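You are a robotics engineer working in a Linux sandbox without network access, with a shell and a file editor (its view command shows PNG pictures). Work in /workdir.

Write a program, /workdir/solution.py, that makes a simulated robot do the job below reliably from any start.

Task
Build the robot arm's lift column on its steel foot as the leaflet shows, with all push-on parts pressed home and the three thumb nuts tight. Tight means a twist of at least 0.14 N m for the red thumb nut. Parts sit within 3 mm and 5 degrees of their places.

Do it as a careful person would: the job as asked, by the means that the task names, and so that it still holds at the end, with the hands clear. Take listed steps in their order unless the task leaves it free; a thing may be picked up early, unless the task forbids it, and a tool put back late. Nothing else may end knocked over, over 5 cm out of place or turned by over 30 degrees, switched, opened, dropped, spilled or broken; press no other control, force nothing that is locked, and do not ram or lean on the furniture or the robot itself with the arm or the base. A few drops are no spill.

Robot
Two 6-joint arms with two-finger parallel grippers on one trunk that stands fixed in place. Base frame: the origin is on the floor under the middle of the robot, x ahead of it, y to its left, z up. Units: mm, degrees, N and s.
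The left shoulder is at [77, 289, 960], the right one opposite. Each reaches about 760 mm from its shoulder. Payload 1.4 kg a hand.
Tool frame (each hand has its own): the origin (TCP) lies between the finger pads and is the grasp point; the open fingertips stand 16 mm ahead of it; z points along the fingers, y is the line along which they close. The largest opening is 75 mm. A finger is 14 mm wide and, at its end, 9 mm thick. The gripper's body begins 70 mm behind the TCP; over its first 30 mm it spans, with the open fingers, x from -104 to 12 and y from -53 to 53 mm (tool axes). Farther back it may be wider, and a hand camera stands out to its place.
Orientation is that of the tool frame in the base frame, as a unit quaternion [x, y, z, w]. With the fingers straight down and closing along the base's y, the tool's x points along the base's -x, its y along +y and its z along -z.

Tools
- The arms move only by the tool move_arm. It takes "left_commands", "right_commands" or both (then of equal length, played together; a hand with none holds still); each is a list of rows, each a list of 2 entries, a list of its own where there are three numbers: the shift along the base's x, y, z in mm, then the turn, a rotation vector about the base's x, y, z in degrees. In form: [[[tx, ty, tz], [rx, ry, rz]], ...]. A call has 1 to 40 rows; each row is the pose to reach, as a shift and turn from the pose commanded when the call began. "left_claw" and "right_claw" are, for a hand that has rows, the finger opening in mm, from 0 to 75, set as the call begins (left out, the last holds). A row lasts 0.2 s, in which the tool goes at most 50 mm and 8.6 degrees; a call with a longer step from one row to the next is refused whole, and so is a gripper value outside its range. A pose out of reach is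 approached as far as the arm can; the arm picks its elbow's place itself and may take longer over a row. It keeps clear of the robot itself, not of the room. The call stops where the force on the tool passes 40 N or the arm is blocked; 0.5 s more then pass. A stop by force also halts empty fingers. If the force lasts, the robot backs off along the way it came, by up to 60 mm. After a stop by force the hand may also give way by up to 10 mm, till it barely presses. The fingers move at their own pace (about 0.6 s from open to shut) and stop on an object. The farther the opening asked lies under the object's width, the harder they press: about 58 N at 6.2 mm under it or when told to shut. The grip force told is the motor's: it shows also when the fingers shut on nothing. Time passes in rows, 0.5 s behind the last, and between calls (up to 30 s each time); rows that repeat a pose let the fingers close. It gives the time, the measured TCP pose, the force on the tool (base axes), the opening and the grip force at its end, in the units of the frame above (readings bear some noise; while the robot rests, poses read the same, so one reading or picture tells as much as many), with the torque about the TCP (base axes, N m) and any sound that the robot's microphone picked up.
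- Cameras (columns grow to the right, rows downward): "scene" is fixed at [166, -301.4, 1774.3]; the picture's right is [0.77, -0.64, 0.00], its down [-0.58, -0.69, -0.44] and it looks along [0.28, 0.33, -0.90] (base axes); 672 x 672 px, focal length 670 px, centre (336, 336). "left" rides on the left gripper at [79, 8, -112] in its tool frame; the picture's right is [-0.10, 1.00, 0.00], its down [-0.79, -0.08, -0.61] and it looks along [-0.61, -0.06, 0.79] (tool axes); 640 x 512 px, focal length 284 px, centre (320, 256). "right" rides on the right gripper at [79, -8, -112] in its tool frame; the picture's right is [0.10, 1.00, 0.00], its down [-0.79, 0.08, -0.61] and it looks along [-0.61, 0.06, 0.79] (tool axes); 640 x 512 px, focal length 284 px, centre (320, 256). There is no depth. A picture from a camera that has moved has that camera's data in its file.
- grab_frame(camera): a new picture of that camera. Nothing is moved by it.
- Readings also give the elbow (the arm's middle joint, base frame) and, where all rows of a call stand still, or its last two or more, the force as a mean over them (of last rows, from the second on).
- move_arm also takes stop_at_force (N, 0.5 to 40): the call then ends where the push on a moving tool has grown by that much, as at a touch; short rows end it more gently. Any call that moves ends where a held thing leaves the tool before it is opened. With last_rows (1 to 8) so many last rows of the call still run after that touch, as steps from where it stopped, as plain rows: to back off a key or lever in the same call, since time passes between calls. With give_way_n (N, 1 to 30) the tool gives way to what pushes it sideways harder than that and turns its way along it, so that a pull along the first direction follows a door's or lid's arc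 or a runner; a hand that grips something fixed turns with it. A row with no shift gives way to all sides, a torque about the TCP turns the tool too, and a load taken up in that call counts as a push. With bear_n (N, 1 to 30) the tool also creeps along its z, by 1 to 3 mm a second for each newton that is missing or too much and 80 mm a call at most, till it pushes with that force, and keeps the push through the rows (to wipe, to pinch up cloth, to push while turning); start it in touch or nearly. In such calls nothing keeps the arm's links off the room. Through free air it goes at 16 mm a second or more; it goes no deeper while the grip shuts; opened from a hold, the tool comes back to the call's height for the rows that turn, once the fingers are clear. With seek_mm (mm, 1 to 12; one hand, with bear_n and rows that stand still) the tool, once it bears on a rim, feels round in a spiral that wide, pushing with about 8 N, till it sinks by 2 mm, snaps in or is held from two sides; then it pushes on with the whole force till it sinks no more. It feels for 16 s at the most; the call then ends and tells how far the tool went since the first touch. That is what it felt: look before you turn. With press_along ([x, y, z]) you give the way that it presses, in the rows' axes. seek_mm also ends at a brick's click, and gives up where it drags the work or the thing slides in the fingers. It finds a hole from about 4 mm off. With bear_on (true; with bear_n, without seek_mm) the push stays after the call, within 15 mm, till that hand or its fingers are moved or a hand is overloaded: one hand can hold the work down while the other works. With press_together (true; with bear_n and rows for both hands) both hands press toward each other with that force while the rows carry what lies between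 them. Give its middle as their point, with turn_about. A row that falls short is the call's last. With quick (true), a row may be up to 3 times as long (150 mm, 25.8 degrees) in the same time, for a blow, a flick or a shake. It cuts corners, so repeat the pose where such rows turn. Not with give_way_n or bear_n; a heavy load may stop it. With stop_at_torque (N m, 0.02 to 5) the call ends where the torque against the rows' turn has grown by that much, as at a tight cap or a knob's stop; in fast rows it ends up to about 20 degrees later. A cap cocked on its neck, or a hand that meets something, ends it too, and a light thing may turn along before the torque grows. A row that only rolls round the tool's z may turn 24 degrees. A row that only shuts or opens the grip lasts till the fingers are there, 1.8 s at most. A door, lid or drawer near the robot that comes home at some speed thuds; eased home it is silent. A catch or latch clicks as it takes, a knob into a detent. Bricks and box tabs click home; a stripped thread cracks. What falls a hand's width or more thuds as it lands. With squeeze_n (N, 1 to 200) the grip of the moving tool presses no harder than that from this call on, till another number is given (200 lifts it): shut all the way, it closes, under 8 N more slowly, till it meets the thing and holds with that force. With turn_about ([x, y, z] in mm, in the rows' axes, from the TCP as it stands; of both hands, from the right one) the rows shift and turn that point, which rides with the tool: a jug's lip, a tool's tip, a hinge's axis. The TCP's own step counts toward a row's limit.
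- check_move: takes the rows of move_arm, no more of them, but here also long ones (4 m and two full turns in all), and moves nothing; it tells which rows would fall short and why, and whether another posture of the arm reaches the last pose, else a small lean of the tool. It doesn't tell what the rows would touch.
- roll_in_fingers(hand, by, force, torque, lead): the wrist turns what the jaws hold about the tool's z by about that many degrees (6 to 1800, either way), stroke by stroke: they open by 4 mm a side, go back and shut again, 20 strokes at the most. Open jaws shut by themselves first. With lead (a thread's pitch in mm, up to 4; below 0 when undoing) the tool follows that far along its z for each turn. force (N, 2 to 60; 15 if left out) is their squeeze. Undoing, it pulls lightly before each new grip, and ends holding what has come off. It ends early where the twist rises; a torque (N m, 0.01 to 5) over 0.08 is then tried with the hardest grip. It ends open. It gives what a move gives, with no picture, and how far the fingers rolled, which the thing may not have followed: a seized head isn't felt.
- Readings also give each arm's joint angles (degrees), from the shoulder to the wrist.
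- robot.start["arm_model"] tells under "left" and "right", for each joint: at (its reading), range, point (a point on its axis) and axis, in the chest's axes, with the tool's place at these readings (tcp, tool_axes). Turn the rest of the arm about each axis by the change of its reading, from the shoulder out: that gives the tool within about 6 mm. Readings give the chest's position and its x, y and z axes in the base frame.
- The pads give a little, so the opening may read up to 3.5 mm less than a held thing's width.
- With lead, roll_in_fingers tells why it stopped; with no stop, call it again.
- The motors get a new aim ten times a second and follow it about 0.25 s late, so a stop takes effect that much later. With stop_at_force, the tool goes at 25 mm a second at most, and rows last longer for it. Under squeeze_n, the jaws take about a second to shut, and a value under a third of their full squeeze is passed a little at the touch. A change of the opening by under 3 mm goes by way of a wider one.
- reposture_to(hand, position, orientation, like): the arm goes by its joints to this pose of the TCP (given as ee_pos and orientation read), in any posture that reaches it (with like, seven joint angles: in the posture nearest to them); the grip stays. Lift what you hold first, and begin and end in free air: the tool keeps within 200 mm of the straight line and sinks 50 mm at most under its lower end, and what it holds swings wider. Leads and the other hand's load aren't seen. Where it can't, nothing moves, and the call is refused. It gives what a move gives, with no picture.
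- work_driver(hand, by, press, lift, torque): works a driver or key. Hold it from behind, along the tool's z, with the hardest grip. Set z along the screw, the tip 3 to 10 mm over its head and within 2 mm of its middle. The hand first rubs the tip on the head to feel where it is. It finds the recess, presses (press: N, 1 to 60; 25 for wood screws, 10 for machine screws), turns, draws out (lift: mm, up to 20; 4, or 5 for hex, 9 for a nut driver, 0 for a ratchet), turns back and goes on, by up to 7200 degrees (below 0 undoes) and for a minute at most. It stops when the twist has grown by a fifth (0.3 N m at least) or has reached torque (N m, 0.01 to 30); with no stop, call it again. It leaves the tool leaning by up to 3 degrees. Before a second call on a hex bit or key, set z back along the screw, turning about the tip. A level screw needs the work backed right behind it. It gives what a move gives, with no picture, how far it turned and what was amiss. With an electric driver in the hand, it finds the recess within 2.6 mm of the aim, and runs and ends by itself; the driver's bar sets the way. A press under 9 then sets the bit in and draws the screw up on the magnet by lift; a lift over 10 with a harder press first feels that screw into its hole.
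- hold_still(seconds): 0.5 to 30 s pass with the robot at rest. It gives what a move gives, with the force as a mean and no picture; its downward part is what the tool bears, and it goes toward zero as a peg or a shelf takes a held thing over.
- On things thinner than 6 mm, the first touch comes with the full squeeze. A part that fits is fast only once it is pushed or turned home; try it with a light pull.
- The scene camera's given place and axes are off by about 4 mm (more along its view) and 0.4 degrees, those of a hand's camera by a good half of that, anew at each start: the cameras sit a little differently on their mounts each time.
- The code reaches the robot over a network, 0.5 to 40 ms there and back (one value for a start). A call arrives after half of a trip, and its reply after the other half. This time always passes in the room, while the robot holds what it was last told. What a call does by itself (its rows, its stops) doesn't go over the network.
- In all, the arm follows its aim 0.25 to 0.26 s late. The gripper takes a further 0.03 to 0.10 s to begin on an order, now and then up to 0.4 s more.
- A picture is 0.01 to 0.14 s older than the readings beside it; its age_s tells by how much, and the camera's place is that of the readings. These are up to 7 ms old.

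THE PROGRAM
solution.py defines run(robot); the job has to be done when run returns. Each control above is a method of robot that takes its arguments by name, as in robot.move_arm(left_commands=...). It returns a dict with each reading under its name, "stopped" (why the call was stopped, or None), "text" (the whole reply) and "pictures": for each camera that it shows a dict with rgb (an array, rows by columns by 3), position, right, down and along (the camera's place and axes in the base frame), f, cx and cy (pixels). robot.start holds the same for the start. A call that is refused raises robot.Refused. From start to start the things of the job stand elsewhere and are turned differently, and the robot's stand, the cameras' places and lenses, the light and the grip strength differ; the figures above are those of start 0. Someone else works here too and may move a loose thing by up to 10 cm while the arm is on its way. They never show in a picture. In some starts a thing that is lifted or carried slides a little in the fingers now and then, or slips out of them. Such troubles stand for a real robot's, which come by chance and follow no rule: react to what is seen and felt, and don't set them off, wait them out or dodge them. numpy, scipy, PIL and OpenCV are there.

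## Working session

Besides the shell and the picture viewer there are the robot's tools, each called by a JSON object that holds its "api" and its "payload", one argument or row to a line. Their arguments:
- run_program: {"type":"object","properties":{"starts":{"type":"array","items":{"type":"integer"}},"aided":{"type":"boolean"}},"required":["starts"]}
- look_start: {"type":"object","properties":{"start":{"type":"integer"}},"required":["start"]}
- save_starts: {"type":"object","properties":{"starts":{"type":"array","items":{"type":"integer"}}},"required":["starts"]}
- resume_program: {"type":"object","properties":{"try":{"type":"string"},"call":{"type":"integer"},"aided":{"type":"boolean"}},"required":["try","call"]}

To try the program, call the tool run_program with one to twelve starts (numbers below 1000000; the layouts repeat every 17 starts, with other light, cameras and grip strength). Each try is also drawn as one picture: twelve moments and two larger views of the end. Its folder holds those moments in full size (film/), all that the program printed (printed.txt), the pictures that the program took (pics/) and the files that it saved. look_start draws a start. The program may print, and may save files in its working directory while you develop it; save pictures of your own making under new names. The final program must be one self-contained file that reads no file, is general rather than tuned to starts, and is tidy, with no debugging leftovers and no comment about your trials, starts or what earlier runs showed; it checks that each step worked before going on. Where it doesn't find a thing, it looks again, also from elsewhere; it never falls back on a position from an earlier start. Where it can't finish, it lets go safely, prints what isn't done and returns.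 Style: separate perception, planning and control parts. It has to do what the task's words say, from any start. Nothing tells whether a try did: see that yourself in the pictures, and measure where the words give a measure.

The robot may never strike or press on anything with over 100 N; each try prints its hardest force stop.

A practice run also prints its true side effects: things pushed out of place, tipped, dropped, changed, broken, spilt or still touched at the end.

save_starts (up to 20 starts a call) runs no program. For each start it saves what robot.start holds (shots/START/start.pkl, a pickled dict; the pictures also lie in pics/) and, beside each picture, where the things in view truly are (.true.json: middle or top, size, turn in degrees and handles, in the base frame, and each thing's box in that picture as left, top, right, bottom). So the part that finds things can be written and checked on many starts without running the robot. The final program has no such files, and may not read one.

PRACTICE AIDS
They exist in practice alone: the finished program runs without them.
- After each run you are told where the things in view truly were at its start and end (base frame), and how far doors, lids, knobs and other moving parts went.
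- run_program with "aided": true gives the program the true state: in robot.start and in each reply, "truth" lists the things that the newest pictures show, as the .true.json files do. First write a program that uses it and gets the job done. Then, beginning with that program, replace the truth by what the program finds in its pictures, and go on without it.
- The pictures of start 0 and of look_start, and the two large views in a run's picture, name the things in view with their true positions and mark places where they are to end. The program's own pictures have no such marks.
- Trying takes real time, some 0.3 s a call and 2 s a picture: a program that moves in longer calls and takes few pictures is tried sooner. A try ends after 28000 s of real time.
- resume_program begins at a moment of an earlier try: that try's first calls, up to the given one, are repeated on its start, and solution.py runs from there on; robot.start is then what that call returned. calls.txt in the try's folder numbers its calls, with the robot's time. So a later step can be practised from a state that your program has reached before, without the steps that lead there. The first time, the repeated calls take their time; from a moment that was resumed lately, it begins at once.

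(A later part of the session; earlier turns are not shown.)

```bash
cd /workdir; cat src/80_survey* src/85_fitter*; cat dev/devkit.py dev/exp11.py
```

```text
# ======================================================================================
# Control: looking round
# ======================================================================================

OVERVIEW = [(400, 60), (330, 290), (600, 260), (600, 40), (330, -70)]
FOOT_VIEWS = [(45, 45, 280, 12, -15), (20, 25, 260, 12, 10), (-20, 25, 260, 5, -10), (-45, 45, 280, 12, 15), (80, 55, 290, 0, 0)]


class Scout:
    """Finds out where things are, and keeps the arms calibrated by them."""

    def __init__(self, hands):
        self.hands, self.bench, self.views = hands, hands.bench, []

    def look_from(self, arm, T):
        self.hands.park(self.hands.partner(arm))
        self.hands.travel(arm, T, OPEN)
        return arm.look()

    def look_at(self, target, swing=0, nearest=190, arms=None):
        """A view of target by the nearer arm that can give one, or None."""
        for arm in arms or sorted(self.hands.arms, key=lambda arm: -arm.side * target[1]):
            T = overlook(self.bench.terrain(), arm, np.array(target), nearest, swing)
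            if T is not None:
                with suppress(Trouble):
                    return self.look_from(arm, T)
        return None

    def note(self, view, angle=3, reach=9, without=None):
        """Takes the sightings of the foot and of the known things from a view, and calibrates anew."""
        bench = self.bench
        result = match_foot(view, bench.foot, angle, bench.built)
        if result.quality > 0.5 and result.edges > 250:
            sight(view, bench.stand, result.pose)
        for thing in bench.loose:
            others = bench.blockers(thing)
            if thing is not without and view.coarseness(thing.pose) < 1.6 and showing([view], thing.kind, thing.pose, others):
                result = locate(view, thing.kind, thing.pose, reach, 4, others)
                if result.quality > 0.62:
                    sight(view, thing, result.pose)
        self.views.append(view)

    def calibrate(self):
        calibrate(self.hands.arms, self.views)

    def find_foot(self):
        """Takes an overview from high up, and finds the foot in it."""
        views = []
        for swing in (0, 35, -35):
            fresh = [self.look_at((x, y * arm.side, TABLE), swing, arms=[arm]) for arm in self.hands.arms for x, y in OVERVIEW]
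            views += filter(None, fresh)
            for view in filter(None, fresh):
                result = spot_foot(view)
                if result and result.quality > 0.55 and result.edges > 500:
                    self.bench.stand = Thing(STAND, hinge(2, yaw_of(result.pose), (*result.pose[:2, 3], TABLE)))
                    self.bench.built = alone(FOOT)
                    return views
        raise Trouble("the foot can't be found")

    def survey(self):
        bench = self.bench
        overview = self.find_foot()
        for view in overview:
            self.note(view, 8)
        self.calibrate()
        self.map_surroundings(overview)
        wanted = {kind: len(kind.seats) for kind in ORDER}
        doubtful = self.adopt(detect(overview, wanted, bench.bodies(), bench.mat), SURE)
        self.keep_clear(doubtful, wanted)
        views = list(overview)
        for arm in self.hands.arms[::-1]:
            terrain, bearing = bench.terrain(), bearing_from(arm, bench.foot[:3, 3])
            for swing, *more in FOOT_VIEWS:
                T = viewpoint(arm, bench.foot[:3, 3] + [0, 0, 90], bearing + swing, *more)
                q, slack = arm.solve(T)
                if slack > 4 and arm_room(terrain, arm.side, q, OPEN)[0] > ROOMY:
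                    with suppress(Trouble):
                        views.append(self.look_from(arm, T))
                        self.note(views[-1], 4, 14)
            self.calibrate()
        self.gather(wanted, views, doubtful)
        self.map_surroundings(overview)
        bench.fixtures += [(CUP, raised(thing.pose, -SPINDLE.rest)) for thing in bench.loose if thing.kind is SPINDLE]
        for view in views:
            view.fade()

    def map_surroundings(self, views):
        self.bench.mat = find_mat(views)
        leaflet, self.beyond = find_surroundings(views, self.bench.mat)
        self.bench.fixtures, self.bench.unseen = [leaflet], [self.beyond]

    def missing(self, wanted):
        counts = {kind: count - sum(thing.kind is kind for thing in self.bench.loose) for kind, count in wanted.items()}
        return {kind: count for kind, count in counts.items() if count > 0}

    def adopt(self, things, least):
        """Takes the things of at least this quality as known, and returns the others."""
        for thing in (thing for thing in things if thing.quality >= least):
            self.bench.loose.append(thing)
            for view, T in thing.seen:
                sight(view, thing, T)
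        self.calibrate()
        return [thing for thing in things if thing.quality < least]

    def keep_clear(self, doubtful, wanted):
        """Makes the arms keep clear of whatever may be one of the things that aren't known yet."""
        missing, table = self.missing(wanted), pose((0, 0, TABLE))
        self.bench.unseen = [self.beyond] + [(thing.kind.shape, thing.pose) for thing in doubtful]
        self.bench.unseen += [(LOW_THINGS, table)] * bool(missing)
        if SPINDLE in missing and not any(thing.kind is SPINDLE for thing in doubtful):
            self.bench.unseen.append((LOW_THINGS, raised(table, 90)))

    def gather(self, wanted, views, doubtful=(), hints=()):
        """Looks on, from near and from several sides, till so many loose things of each kind are known."""
        bench = self.bench
        for attempt, (swing, least) in enumerate(((0, 0.72), (45, 0.62), (-45, 0.55), (0, 0.5))):
            missing = self.missing(wanted)
            if not missing:
                break
            self.keep_clear(doubtful, wanted)
            targets = [*hints, *(thing.pose for thing in doubtful)]
            allowed = open_ground(bench.bodies() + [(thing.kind.shape, thing.pose) for thing in doubtful], bench.mat)
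            for kind, count in missing.items():
                if views and sum(thing.kind is kind and thing.quality > 0.58 for thing in doubtful) < count:
                    targets += colour_peaks(views, kind, count + 1, allowed)
            if attempt == 2:
                targets += list(pose(grid(*(np.linspace(low + 50, high - 50, 4) for low, high in bench.mat.T), [TABLE])))
            fresh = []
            for T in sorted(targets, key=lambda T: T[1, 3]):
                if not any(view.coarseness(T) < 0.95 for view in showing(fresh, BUSH, T, bench.blockers())):
                    fresh += filter(None, [self.look_at(T[:3, 3], swing)])
            for view in fresh:
                self.note(view, 3, 12)
            self.calibrate()
            views += fresh
            doubtful = self.adopt(detect(views, missing, bench.bodies(), bench.mat), least)
        self.bench.unseen = [self.beyond]
# ======================================================================================
# Control: taking parts and putting them on
# ======================================================================================

# Where a part that has met a rim is tried next, in mm from where the pictures put it.
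DITHER = np.vstack([np.zeros((2, 3)), ring_points(0.9, 0, 5), ring_points(1.8, 0, 8), ring_points(2.7, 0, 10)])


class Missing(Trouble):
    """A thing isn't where it was."""


class Fitter:
    """Takes parts from the table and fits them to the column."""

    def __init__(self, hands, scout):
        self.hands, self.scout, self.bench = hands, scout, hands.bench

    def pick(self, plan, thing):
        arm, kind, bench = plan.arm, thing.kind, self.bench
        self.hands.park(self.hands.partner(arm))
        part = thing.pose @ hinge(2, plan.pick_turn)
        self.hands.travel(arm, raised(part @ plan.hold, LIFT), pick_opening(plan.grip))
        view = arm.look()
        found = locate(view, kind, part, 8, 6, bench.blockers(thing))
        log("pick fit", found.quality, gap(part, found.pose)[[0, 1, 2, 5]]); keep("pick", [view], [(kind.name, found.pose)])  #dev
        if found.quality < 0.5:
            raise Missing(thing)
        T = hinge(2, yaw_of(found.pose), found.pose[:3, 3]) @ plan.hold
        if arm.run(raised(T, np.array([LIFT * 0.7, 4])), 10, stop_at_force=12):
            tell(arm, "TOUCH")  #dev
            if arm.pose[2, 3] > T[2, 3] + 6:
                raise Missing(thing)
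        arm.trim()
        arm.slide(T, 4)
        hold = inv(found.pose) @ arm.pose
        log("hold", gap(plan.hold, hold))  #dev
        arm.jaws(0)
        tell(arm, "shut")  #dev
        if not -4.5 < arm.opening - plan.grip.width < 2.5 or arm.opening < 2:
            arm.jaws(pick_opening(plan.grip))
            raise Missing(thing)
        bench.loose.remove(thing)
        arm.load = (kind.shape, pose((0, -inv(hold)[1, 3] + inv(plan.hold)[1, 3], 0)) @ inv(hold))
        arm.slide(raised(T, LIFT))

    def set_down(self, plan, thing):
        arm = plan.arm
        T = plan.goal @ inv(arm.load[1])
        self.hands.travel(arm, raised(T, LIFT))
        arm.slide(raised(T, 6))
        arm.run(line(arm.pose, raised(T, -3)), 2.5, stop_at_force=8)
        tell(arm, "set down")  #dev
        part = arm.pose @ arm.load[1]
        self.bench.loose.append(Thing(thing.kind, hinge(2, yaw_of(part), (*part[:2, 3], TABLE)), relays=thing.relays + 1))
        self.release(arm, pick_opening(plan.grip), raised(T, LIFT))

    def release(self, arm, opening, above):
        arm.jaws(opening)
        arm.load = None
        arm.trim()
        arm.slide(above)

    def sense(self, arm, watcher, kind, focus):
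        """Where the held part is, by the hand's own view of it and by the watcher's from aside."""
        bench, views = self.bench, [hand.look() for hand in (arm, watcher) if hand]
        before = [view.tool for view in views]; quality = []  #dev
        for view in views:
            view.blockers += [(hand_shape(views[0].opening, arm.side), views[0].tool, 0.6)] * (view.arm is watcher)
            result = anchor(view, bench, focus, [(kind.shape, views[0].tool @ arm.load[1], 1.5)])
            quality.append(result.quality)  #dev
        expected = views[0].tool @ arm.load[1]
        held = fit_held(views, bench, kind, inv(arm.load[1]), expected)
        log("anchor", quality, *[(view.tool - T)[:3, 3] for view, T in zip(views, before)], "held", held.quality, gap(expected, held.pose)); keep("sense", views, [(kind.name, held.pose)])  #dev
        if held.quality > 0.25:
            arm.load = (kind.shape, inv(views[0].tool) @ held.pose)
        return views[0].tool @ arm.load[1]

    def align(self, arm, watcher, kind, goal, height):
        """Brings the held part right over its goal, and returns the tool's pose for the goal."""
        focus = (inv(self.bench.foot) @ raised(goal, height))[:3, 3]
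        for attempt in range(4):
            seen = self.sense(arm, watcher, kind, focus)
            goal = goal if kind.symmetry else goal @ hinge(2, yaw_of(inv(goal) @ seen))
            off = gap(raised(goal, height), seen)
            log("off", off)  #dev
            T = goal @ inv(seen) @ arm.pose
            if attempt and np.linalg.norm(off[:3]) < 1.5 and np.linalg.norm(off[3:]) < 1.2:
                break
            arm.settle(raised(T, height))
        return T

    def work_down(self, arm, T, level, bottom):
        """Lowers the held part from one height over its goal to another, a little at a time.
        Where it meets a rim, it is lifted and tried beside. Returns the tool's pose for the goal,
        as that turned out to be, and the height reached."""
        misses = 0
        while misses < len(DITHER):
            tried, target = pose(DITHER[misses]) @ T, max(level - (4 if misses else 7), bottom - 1.5)
            way = [raised(arm.pose, 3), raised(tried, level + 2.5)] if misses else [raised(tried, level)]
            arm.run(np.array([*way, raised(tried, target)]), 3.5, stop_at_force=15)
            height = arm.pose[2, 3] - T[2, 3]
            log(f"{'m' * bool(misses)}{target:.0f}:{height:.1f}", (arm.pose - tried)[:2, 3], arm.reading("contact_force")[2], *arm.sounds, end=";")  #dev
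            if height < bottom + 2.5 or arm.sounds:
                return tried, height
            if height < target + 2:
                T, level, misses = tried, target, 0
            else:
                level, misses = height + 0.5, misses + 1
        return T, level

    def press_home(self, arm, T):
        """Presses harder and harder till the part clicks."""
        for force in (5, 10, 15, 20):
            if arm.sounds:
                break
            arm.bear(T, force)
            tell(arm, f"bear {force} at {arm.pose[2, 3] - T[2, 3]:.1f}", T)  #dev
        arm.bear(T, 0)

    def insert(self, plan, kind, seat):
        arm, goal = plan.arm, plan.goal
        hover = raised(goal, kind.entry + HOVER)
        self.hands.travel(arm, hover @ inv(arm.load[1]))
        watcher = self.hands.observe(arm, kind, raised(goal, kind.entry + 4))
        T = self.align(arm, watcher, kind, goal, kind.entry + 4)
        arm.sounds.clear()
        T, height = self.work_down(arm, T, kind.entry + 3, plan.drop)
        log("")  #dev
        if height < 2.5 and kind.clicks:
            self.press_home(arm, T)
        seen = self.sense(arm, watcher, kind, seat)  #dev
        log("off", gap(goal, seen), "truth", truth_of(self.bench, arm.robot, kind, seat))  #dev
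        self.release(arm, plan.grip.width + RELEASE_SPARE, raised(T, min(plan.drop + 25, kind.entry + HOVER)))
        view = arm.look()
        anchor(view, self.bench, seat, [(kind.shape, goal, 1.5)])
        log("seen at", height_on_column(view, self.bench, kind, goal), "truth", truth_of(self.bench, arm.robot, kind, seat)); keep("done", [view], [(kind.name, goal)])  #dev
        self.bench.built.append((kind.shape, inv(self.bench.foot) @ goal))

    def fit_part(self, kind, seat):
        bench = self.bench
        for attempt in range(4):
            things = [thing for thing in bench.loose if thing.kind is kind]
            if not things:
                self.scout.gather({kind: 1}, [])
                continue
            plan, thing, direct = plan_transfer(bench, self.hands.arms, things, bench.foot @ pose(seat))
            if not thing:
                raise Trouble("out of reach")
            log("plan", direct, plan.arm.name, "merit", plan.merit, "tilt", plan.tilt, "grip", plan.grip.point, plan.grip.width, "drop", plan.drop, "heading", wrap(yaw_of(plan.goal @ plan.hold) - 180))  #dev
            try:
                self.pick(plan, thing)
            except Missing:
                log("MISSING")  #dev
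                bench.loose.remove(thing)
                self.scout.gather({kind: len(things)}, [], hints=[thing.pose])
                continue
            if direct:
                return self.insert(plan, kind, seat)
            self.set_down(plan, thing)
        raise Trouble("too many tries")
import sys, pickle, time, traceback, json
np.set_printoptions(precision=2,suppress=True,linewidth=190)
LEAF=Shape(prisms=[box(t*0.5,200,-215,215,0,t*0.866+12) for t in range(0,300,12)])
class Spy:
    def __init__(s,robot):
        s.robot=robot; s.start=robot.start; s.Refused=robot.Refused; s.n=0; s.clock=0; s.truth=robot.start.get('truth',[]); s.all=list(s.truth)
    def __getattr__(s,name):
        def call(**kw):
            s.n+=1; r=getattr(s.robot,name)(**kw); s.clock=r.get('clock',s.clock); s.last=r; s.truth=r.get('truth',s.truth); s.all+=r.get('truth',[]) if name=='grab_frame' else []
            return r
        return call
def truth_pose(t,oy=0): return hinge(2,t.get('yaw',0),(*t['centre'][:2],TABLE))@pose([0,oy,0])
def azimuth(side,p): return np.degrees(np.arctan2(p[1]-300*side,p[0]-60))
def draw(view,items,scale=3,crop=None,color=(255,0,255)):
    x0,y0,x1,y1=crop or (0,0,view.rgb.shape[1],view.rgb.shape[0])
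    im=cv2.resize(view.rgb[y0:y1,x0:x1],None,fx=scale,fy=scale,interpolation=cv2.INTER_CUBIC)
    for i,(sh,T) in enumerate(items):
        _,uv,_=view.outline(alone(sh),T,[(a,b,0) for a,b in items[:i]+items[i+1:]])
        for u in uv: cv2.circle(im,(int(round(((u[0]-x0+.5)*scale-.5)*8)),int(round(((u[1]-y0+.5)*scale-.5)*8))),5,color if i==0 else (0,255,255),-1,cv2.LINE_AA,3)
    return im
def around(view,p,half):
    u=np.round(view.project(np.array([p],float))[0]).astype(int); h,w=view.rgb.shape[:2]
    x=int(np.clip(u[0]-half,0,w-2*half)); y=int(np.clip(u[1]-half,0,h-2*half)); return (x,y,x+2*half,y+2*half)
NAMES={'stepper motor':(MOTOR,3.5),'orange carriage':(CARRIAGE,-7),'white top plate':(PLATE,-29),'blue micro servo':(SERVO,0),'limit switch module':(SWITCH,0),'red-sealed ball bearing':(BEARING,0),
 'black bump stop':(STOP,0),'blue shaft coupler':(COUPLER,0),'yellow pinion':(PINION,0),'flanged rod bearing':(BUSH,0),'threaded spindle':(SPINDLE,0),'purple hand wheel':(WHEEL,0),'red thumb nut':(NUT,0)}
KINDS={k.name:k for k in list(globals().values()) if isinstance(k,Kind)}
def truth_add(b,truth):
    for t in truth:
        if t['name'] in NAMES:
            k,oy=NAMES[t['name']]; T=raised(truth_pose(t,oy),4*(k is SPINDLE))
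            if t['foot_top_z'][0]<750 and np.linalg.norm(T[:2,3]-b.foot[:2,3])>70 and not any(x.kind is k and np.linalg.norm(x.pose[:2,3]-T[:2,3])<10 for x in b.loose): b.loose.append(Thing(k,T))
def truth_bench(truth,b=None):
    tr={t['name']:t for t in truth}; b=b or Bench(); b.stand=Thing(STAND,truth_pose(tr['column foot'],-5)); b.built=alone(FOOT); sp=tr['threaded spindle']['centre']
    b.unseen=[(LEAF,pose([sp[0]+66,sp[1]+60,TABLE])),(CUP,pose([sp[0],sp[1],TABLE])),(Shape(prisms=[box(0,900,-790,sp[1]-400,0,235)]),pose([0,0,TABLE]))]
    truth_add(b,truth); b.mat=np.array([[-290,-269],[250,379]])+sp[:2]; return b
import io
class Pk(pickle.Pickler):
    def persistent_id(s,o):
        if isinstance(o,Spy): return ('robot',)
        if isinstance(o,type) and o.__module__==Spy.__module__: return ('class',o.__name__)
        if isinstance(o,Kind): return ('kind',o.name)
        if isinstance(o,Shape):
            for k in KINDS.values():
                if k.shape is o: return ('shape',k.name)
            if o is FOOT: return ('foot',)
def save_state(path,obj):
    with open(path,'wb') as f: Pk(f).dump(obj)
def load_state(path,robot=None):
    class U(pickle.Unpickler):
        def persistent_load(s,p): return globals()[p[1]] if p[0]=='class' else robot if p[0]=='robot' else FOOT if p[0]=='foot' else KINDS[p[1]] if p[0]=='kind' else KINDS[p[1]].shape
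    return U(open(path,'rb')).load()
def freeze(v):
    return dict(rgb=v.rgb,f=v.focal,centre=v.centre,camera=v.camera,tool=v.tool,opening=v.opening,side=v.arm.side)
def thaw(d):
    v=View(dict(rgb=d['rgb'],f=d['f'],cx=d['centre'][0]+.5,cy=d['centre'][1]+.5),d['camera'],[(hand_shape(d['opening']),d['tool'],1.2)]); v.tool=d['tool']; v.side=d['side']; v.opening=d['opening']; return v
def report(b,T,stand,every=False):
    G=stand.pose@inv(b.foot); out=[]; tr=[(x.kind,G@x.pose) for x in b.loose]; ds=[]
    for t in T:
        d=[(np.linalg.norm(P[:2,3]-t.pose[:2,3]),wrap(yaw_of(P)-yaw_of(t.pose),360/max(k.symmetry,1))*bool(k.symmetry)) for k,P in tr if k is t.kind]
        d=min(d) if d else (-1,0); other=[k.name[:6] for k,P in tr if k is not t.kind and np.linalg.norm(P[:2,3]-t.pose[:2,3])<15]
        o=f'{t.kind.name[:4]} {t.quality*100:.0f}'+(f' {d[0]:.0f}' if 0<=d[0]<15 else ' ?' if t.kind in (NUT,WHEEL) and not other else f' FALSE{other}{t.pose[:2,3].round()}')+(f'/{d[1]:.0f}' if abs(d[1])>4 else '')
        if every or t.quality<SURE or 'F' in o or '/' in o: out.append(o)
        if 0<=d[0]<15: ds.append(d[0])
    print('  ',len(T),'; '.join(out),'| err',np.round(np.percentile(ds or [0],(50,100)),1))
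    m=[(k.name,P[:2,3].round().tolist()) for k,P in tr if not any(t.kind is k and np.linalg.norm(P[:2,3]-t.pose[:2,3])<15 for t in T)]
    if m: print('   missed:',m)
KEPT=0
def keep(tag,views,items):
    global KEPT
    KEPT+=1
    pickle.dump(dict(tag=tag,views=[freeze(v) for v in views],items=[(n,T) for n,T in items]),open(f'k{KEPT:03d}_{tag}.pkl','wb')); print(f'  k{KEPT}')
def fmt(x):
    if isinstance(x,(float,np.floating)): return f'{x:.2f}' if abs(x)<2 else f'{x:.1f}'
    if isinstance(x,np.ndarray): return '['+' '.join(f'{v:.1f}' for v in x.ravel())+']'
    if isinstance(x,(tuple,list)): return '('+','.join(map(fmt,x))+')'
    return str(x)
def log(*a,end='\n'): print(' ',*map(fmt,a),end=end)
def tell(arm,tag='',T=None):
    log(tag,f'c{arm.robot.n}',*([] if T is None else ['d',(arm.pose-T)[:2,3]]),'F',arm.reading('contact_force'),'w',arm.opening,str(arm.reply['stopped'] or '')[:50],*arm.sounds)
def truth_of(b,robot,kind,seat=None):
    out=[]; F=[t for t in robot.all if t['name']=='column foot']
    if not F: return out
    foot=truth_pose(F[-1],-5)
    for t in robot.truth:
        if t['name'] in NAMES and NAMES[t['name']][0] is kind and np.linalg.norm(np.array(t['centre'][:2])-foot[:2,3])<85:
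            out.append((apply(inv(foot),[truth_pose(t,NAMES[t['name']][1])[:3,3]])[0][:2],np.array(t['foot_top_z'])-TABLE,round(wrap(t['yaw']-F[-1]['yaw'])),t['tilt']))
    return sorted(out,key=lambda o:np.linalg.norm(o[0]-seat[:2]))[:1] if seat else out

def extra(r):
    return {k:str(v)[:200] for k,v in r.items() if v and not k.startswith(('left_','right_','chest','clock','text','pictures','truth','stopped'))}
def stroke_range(terrain,arm,centre,grip,tilt):
    hs=np.arange(0,360,10.); tools=centre@hinge(2,hs)@hold_pose(grip,0,tilt)
    ok=rate(terrain,arm,tools,(0,10),grip.width+RELEASE_SPARE)>8
    best=(0,0)
    for k in range(36):
        n=0
        while n<22 and ok[(k-n)%36]: n+=1
        best=max(best,(n,k))
    return (best[0]-1)*10,hs[best[1]]
def nut_plan(b,arms,things,seat):
    terrain=b.terrain(); grip=NUT.grips[0]; out=[]
    for arm,tilt in product(arms,TILTS):
        span,h=stroke_range(terrain,arm,seat,grip,tilt)
        if span>=30:
            hold=hold_pose(grip,0,tilt)
            for t in things:
                m,pt=best_pick(b.terrain(t),arm,t,grip,hold)
                if m>5: out.append((min(span,150)-abs(tilt)*WEIGHT+m,span,Plan(m,arm,grip,tilt,hold,pt,seat@hinge(2,h),0),t))
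    return max(out,key=lambda o:o[0])[1:]
WEIGHT=1
def fit_nut(F,seat,mode):
    b=F.bench; H=F.hands; kind=NUT
    for _ in range(3):
        things=[t for t in b.loose if t.kind is NUT]
        span,plan,thing=nut_plan(b,H.arms,things,b.foot@pose(seat)); arm=plan.arm
        log('nut plan',arm.name,plan.tilt,span)
        try: F.pick(plan,thing); break
        except Missing:
            log('MISSING'); b.loose.remove(thing); F.scout.gather({kind:len(things)},[],hints=[thing.pose])
    goal=plan.goal
    H.travel(arm,raised(goal,kind.entry+HOVER)@inv(arm.load[1]))
    watcher=H.observe(arm,kind,raised(goal,kind.entry+4))
    T=F.align(arm,watcher,kind,goal,kind.entry+4); arm.sounds.clear()
    for z in np.arange(kind.entry+2,-3,-1.5):
        arm.run(raised(T,z)[None],3.5); h=arm.pose[2,3]-T[2,3]; log(f'{z:.1f}:{h:.1f}',arm.reading('contact_force')[2],*arm.sounds,end=';')
        if h>z+2.5: break
    log('')
    seen=F.sense(arm,watcher,kind,seat); log('off',gap(goal,seen),'truth',truth_of(b,arm.robot,kind,seat))
    save_state(f'nut{seat[0]}.pkl',(F.scout,arm.robot.n,arm,watcher,plan,span,T,h)); log('saved at call',arm.robot.n)
    return arm,watcher,plan,span,T,h
def run(robot):
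    sys.stdout=open('log.txt','w',buffering=1); robot=Spy(robot)
    import os
    cfg=json.load(open('/workdir/dev/cfg.json')); cfg=cfg.get(os.getcwd().split('start')[-1],cfg)
    try:
        if cfg.get('state'):
            S,robot.n=load_state(cfg['state'],robot)[:2]; H=S.hands
            for a in H.arms: a.reply=robot.start if 'left_ee_pos' in robot.start else a.reply; a.sounds=[]
        else:
            H=Hands(robot,[Arm(robot,h) for h in SIDES],Bench()); S=Scout(H); S.survey()
            if robot.all: report(truth_bench(robot.all),H.bench.loose,H.bench.stand)
        F=Fitter(H,S); STEPS=[(k,s) for k in ORDER for s in k.seats]
        for i in cfg['list'] if 'list' in cfg else range(*cfg['steps']):
            kind,seat=STEPS[i]; save_state(f'state{i}.pkl',(S,robot.n)); print('==',i,kind.name,seat,'call',robot.n,'t',robot.clock,'cpu',round(time.process_time()))
            if kind is NUT: fit_nut(F,seat,0); return
            F.fit_part(kind,seat)
            for v in S.views: v.fade()
        save_state(f'state{i+1}.pkl',(S,robot.n)); print('== end call',robot.n)
    except Exception as e:
        frames=[f for f,_ in traceback.walk_tb(e.__traceback__)]
        print('ERR',repr(e)[:200],' > '.join(f'{f.f_code.co_name}:{n}' for f,n in traceback.walk_tb(e.__traceback__)))
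        for v in S.views: v.fade()
        save_state('error.pkl',(S,robot.n,[{k:v for k,v in f.f_locals.items() if isinstance(v,(np.ndarray,float,int,Arm))} for f in frames if f.f_code.co_name=='travel']))
```

```bash
cd /workdir; cat dev/exp12.py dev/dry.py dev/kv.py dev/lg.py; ls runs; ls; ls start0/pics; ls dev/*.pkl dev/*.json tmp | head -60
```

```text
def run(robot):
    import os,glob
    sys.stdout=open('log.txt','w',buffering=1); robot=Spy(robot); st=os.getcwd().split('start')[-1]
    S,robot.n,arm,watcher,plan,span,T,h=load_state(glob.glob(f'/workdir/runs/022_start{st}/nut*.pkl')[0],robot); b=S.bench; F=Fitter(S.hands,S)
    goal=plan.goal; hold=inv(goal)@T; span=min(span,200)-10
    def height():
        v=watcher.look(); anchor(v,b,(inv(b.foot)@goal)[:3,3],[(NUT.shape,goal,3)]); keep('nut',[v],[(NUT.name,goal)]); return height_on_column(v,b,NUT,goal)
    def arc(a,c,z0,z1,wait,step=14,tail=0):
        n=int(abs(a-c)/step)+1; s=np.r_[np.zeros(wait),np.arange(1,n+1)/n,np.ones(tail)]
        return forward(arm.side,arm.motors_for(raised(goal@hinge(2,a+s*(c-a))@hold,z0+s*(z1-z0)))[0])
    def where():
        P=inv(goal)@arm.pose@inv(hold); return wrap(yaw_of(P)+span/2)-span/2,P[:3,3]
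    z=5.5
    for i in range(20):
        cut=arm.send(arc(0,-span,z,z-span/360,3),0,squeeze_n=15,stop_at_torque=0.1,quick=True)
        a,p=where(); z+=a/360
        log(i,robot.clock,'at',a,p,'F',arm.reading('contact_force'),'M',str(arm.reading('wrist_torque')),'w',arm.opening,arm.reading('gripper_force'),str(cut)[:70],*arm.sounds); arm.sounds.clear()
        arm.send(arc(a,0,z,z,2),31,quick=True)
        log('   back',robot.clock,where()[1],'z',z,*(height() if i%4==0 or cut else ()))
        if cut and z<1.5: break
    for squeeze in (15,30,58):
        arm.send(arc(0,0,z,z,5),0,squeeze_n=squeeze); log('squeeze',squeeze,arm.reading('gripper_force'),arm.reading('wrist_torque')[2])
        for a in range(0,-min(int(span),120),-10):
            cut=arm.send(arc(a,a-10,z,z,0,5)); log(f'{a-10}:{where()[0]-a+10:.1f}',arm.reading('wrist_torque')[2],*arm.sounds,*([cut] if cut else []),end=';'); arm.sounds.clear()
        log(''); arm.send(arc(a-10,0,z,z,2),31,quick=True); log(height())
import lib,sys
from lib import *
src=open('devkit.py').read(); exec(src,lib.__dict__); from lib import *
verbose='-v' in sys.argv; notes=[]
class Fake:
    Refused=ValueError
    def __init__(s,start):
        s.start=start; s.r={k:v for k,v in start.items() if k not in('pictures','truth')}; s.r['stopped']=None; s.n=0; s.width=0; s.all=[]; s.truth=[]; s.rows=0
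        s.cmd={h:pose(start[h+'_ee_pos'],Rotation.from_quat(start[h+'_orientation']).as_matrix()) for h in SIDES}
    def move_arm(s,**k):
        s.n+=1
        for h in SIDES:
            if h+'_commands' in k:
                R=np.array([[[0]*3]*2]+k[h+'_commands'],float); s.rows+=len(R)+1.5
                assert np.linalg.norm(np.diff(R[:,0],axis=0),axis=1).max()<=50,'long row'
                M=turn(R[:,1]); d=turn_vector(M[1:]@M[:-1].transpose(0,2,1)); assert np.linalg.norm(d,axis=1).max()<=8.6,'wide row'
                T=s.cmd[h]; s.cmd[h]=T=pose(T[:3,3]+R[-1,0],M[-1]@T[:3,:3])
                s.r[h+'_ee_pos']=T[:3,3]; s.r[h+'_orientation']=Rotation.from_matrix(T[:3,:3]).as_quat()
                if h+'_claw' in k: s.r[h+'_grip_width']=k[h+'_claw'] or s.width
        return dict(s.r)
def log(*a,end=''):
    if verbose: print(*map(fmt,a))
    if a[0]=='vantage' and a[1]<0.12: notes.append(f'v{a[1]:.2f}')
    if a[0]=='plan': notes.append(('' if a[1] else 'R')+f'{a[2][0]}{a[6]}'+(f' m{a[4]:.0f}' if a[4]<20 and a[1] else '')+(f' d{a[11]}' if a[11] else '')+(' SHAFT' if a[9]==4.6 else ''))
lib.log=log; lib.keep=lib.tell=lambda *a:0
Arm.look=lambda s:None; lib.locate=lambda v,k,T,*a:Fit(T,1,1,0); lib.anchor=lambda *a:0; lib.height_on_column=lambda *a:(0,1)
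Fitter.sense=lambda s,arm,*a:arm.pose@arm.load[1]
pick0=Fitter.pick
def pick(s,plan,thing): plan.arm.robot.width=plan.grip.width-1; return pick0(s,plan,thing)
Fitter.pick=pick
exec(open('dry_more.py').read())
def setup(s):
    d=pickle.load(open(f'../shots/{s}/start.pkl','rb')); R=Fake(d); arms=[Arm(R,h) for h in SIDES]
    b=truth_bench(sum((json.load(open(f'../shots/{s}/pics/000_{c}.true.json'))['things'] for c in('scene','left','right')),[]))
    rng=np.random.default_rng(s)
    for k in ORDER:
        while sum(t.kind is k for t in b.loose)<len(k.seats):
            t=Thing(k,pose((*b.foot[:2,3],TABLE))); sp=b.free_spots(t); sp=sp[(sp[:,0]>240)&(sp[:,0]<b.mat[1,0]-150)]; t.pose=pose(sp[rng.integers(len(sp))]); b.loose.append(t)
    H=Hands(R,arms,b); return R,H,Fitter(H,Scout(H))
if __name__=='__main__':
  lo,hi=map(int,sys.argv[1].split('-'))
  for s in map(int,[a for a in sys.argv[2:] if a!='-v']):
    R,H,F=setup(s); b=H.bench; t0=time.process_time(); print('S',s,end=': ')
    for i,(kind,seat) in enumerate([(k,x) for k in ORDER for x in k.seats][:hi]):
        notes.clear(); n=len(b.built)
        try:
            if i>=lo: F.fit_part(kind,seat)
        except (Trouble,AssertionError) as e:
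            notes.append(f'ERR {e} @'+'>'.join(f.f_code.co_name for f,_ in traceback.walk_tb(e.__traceback__))[18:])
            frames=[f for f,_ in traceback.walk_tb(e.__traceback__)]
            for a in H.arms: a.load=None; T=tool_at((270,470*a.side,1020),39*a.side,10); R.cmd[a.name]=a.aim=T; a.jaws(OPEN)
        if len(b.built)==n:
            b.built.append((kind.shape,pose(seat))); same=[t for t in b.loose if t.kind is kind]
            if len(same)>len(kind.seats)-1-kind.seats.index(seat): b.loose.remove(same[0])
        if i>=lo: print(kind.name.split()[-1][:4],*notes,end='; ',flush=True)
    print('| calls',R.n,'t',round(R.rows*0.2),'cpu',round(time.process_time()-t0),flush=True)
from lib import *
from mont import montage
import glob
exec(open('devkit.py').read())
def kept(run,n):
    d=pickle.load(open(glob.glob(f'../runs/{run}/k{n:03d}_*.pkl')[0],'rb')); return [thaw(v) for v in d['views']],[(KINDS[a].shape,T) for a,T in d['items']]
if __name__=='__main__':
    run=sys.argv[1]; half=int(sys.argv[2]); scale=float(sys.argv[3]); over=sys.argv[4]=='o'; ims=[]; lab=[]
    for n in sys.argv[5:]:
        V,items=kept(run,int(n.split(':')[0]))
        for j,v in enumerate(V):
            if ':' in n and j!=int(n.split(':')[1]): continue
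            crop=around(v,apply(items[0][1],[(0,0,10)])[0],half) if half else None
            ims.append(draw(v,items if over else [],scale,crop)); lab.append(f'{n}/{j}')
    montage(ims,min(len(ims),max(1,int(1500//ims[0].shape[1]))),'../tmp/a.png',lab)
import sys,re
lo,hi=(int(sys.argv[2]),int(sys.argv[3])) if len(sys.argv)>3 else (-1,99); on=lo<0; skip=sys.argv[4] if len(sys.argv)>4 else '^$'
out=''
for l in open(f'/workdir/runs/{sys.argv[1]}/log.txt'):
    l=re.sub(r' +',' ',l.rstrip()).replace('-0.0 ','0 ').replace('-0.0]','0]').replace('.0 ',' ').replace('.0]',']')
    m=re.match(r'== (\d+)',l)
    if m: on=lo<=int(m[1])<=hi
    if not on or re.search(skip,l): continue
    out+=l if re.match(r' k\d+$',l) else '\n'+l[:600]
print(out.strip())
002_start0
003_start1
003_start13
003_start4
004_start15
004_start3
005_start0
005_start4
006_start0
006_start11
006_start2
006_start3
006_start5
006_start9
007_start10
007_start5
008_start10
008_start5
009_start10
010_start10
011_start0
011_start10
011_start5
012_start17
012_start18
012_start20
012_start22
012_start26
012_start28
012_start29
012_start32
013_start34
013_start35
013_start37
013_start39
013_start43
014_start44
014_start46
015_start10
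016_start0
016_start2
017_start0
018_start0
019_start0
020_start0
020_start1
020_start10
021_start10
022_start0
022_start1
022_start10
022_start4
022_start6
023_start4
024_start4
025_start10
dev
pics
runs
shots
solution.py
src
start0
tmp
000_left.json
000_left.png
000_right.json
000_right.png
000_scene.json
000_scene.png
dev/cfg.json
dev/footposes.pkl

tmp:
a.png
a.txt
b.png
c.png
cal_003_1.pkl
cal_003_13.pkl
cal_003_4.pkl
dry.txt
err6_0.pkl
err6_11.pkl
err6_2.pkl
err6_3.pkl
err6_5.pkl
err6_9.pkl
l.png
o1.txt
o2.txt
sight6.pkl
```

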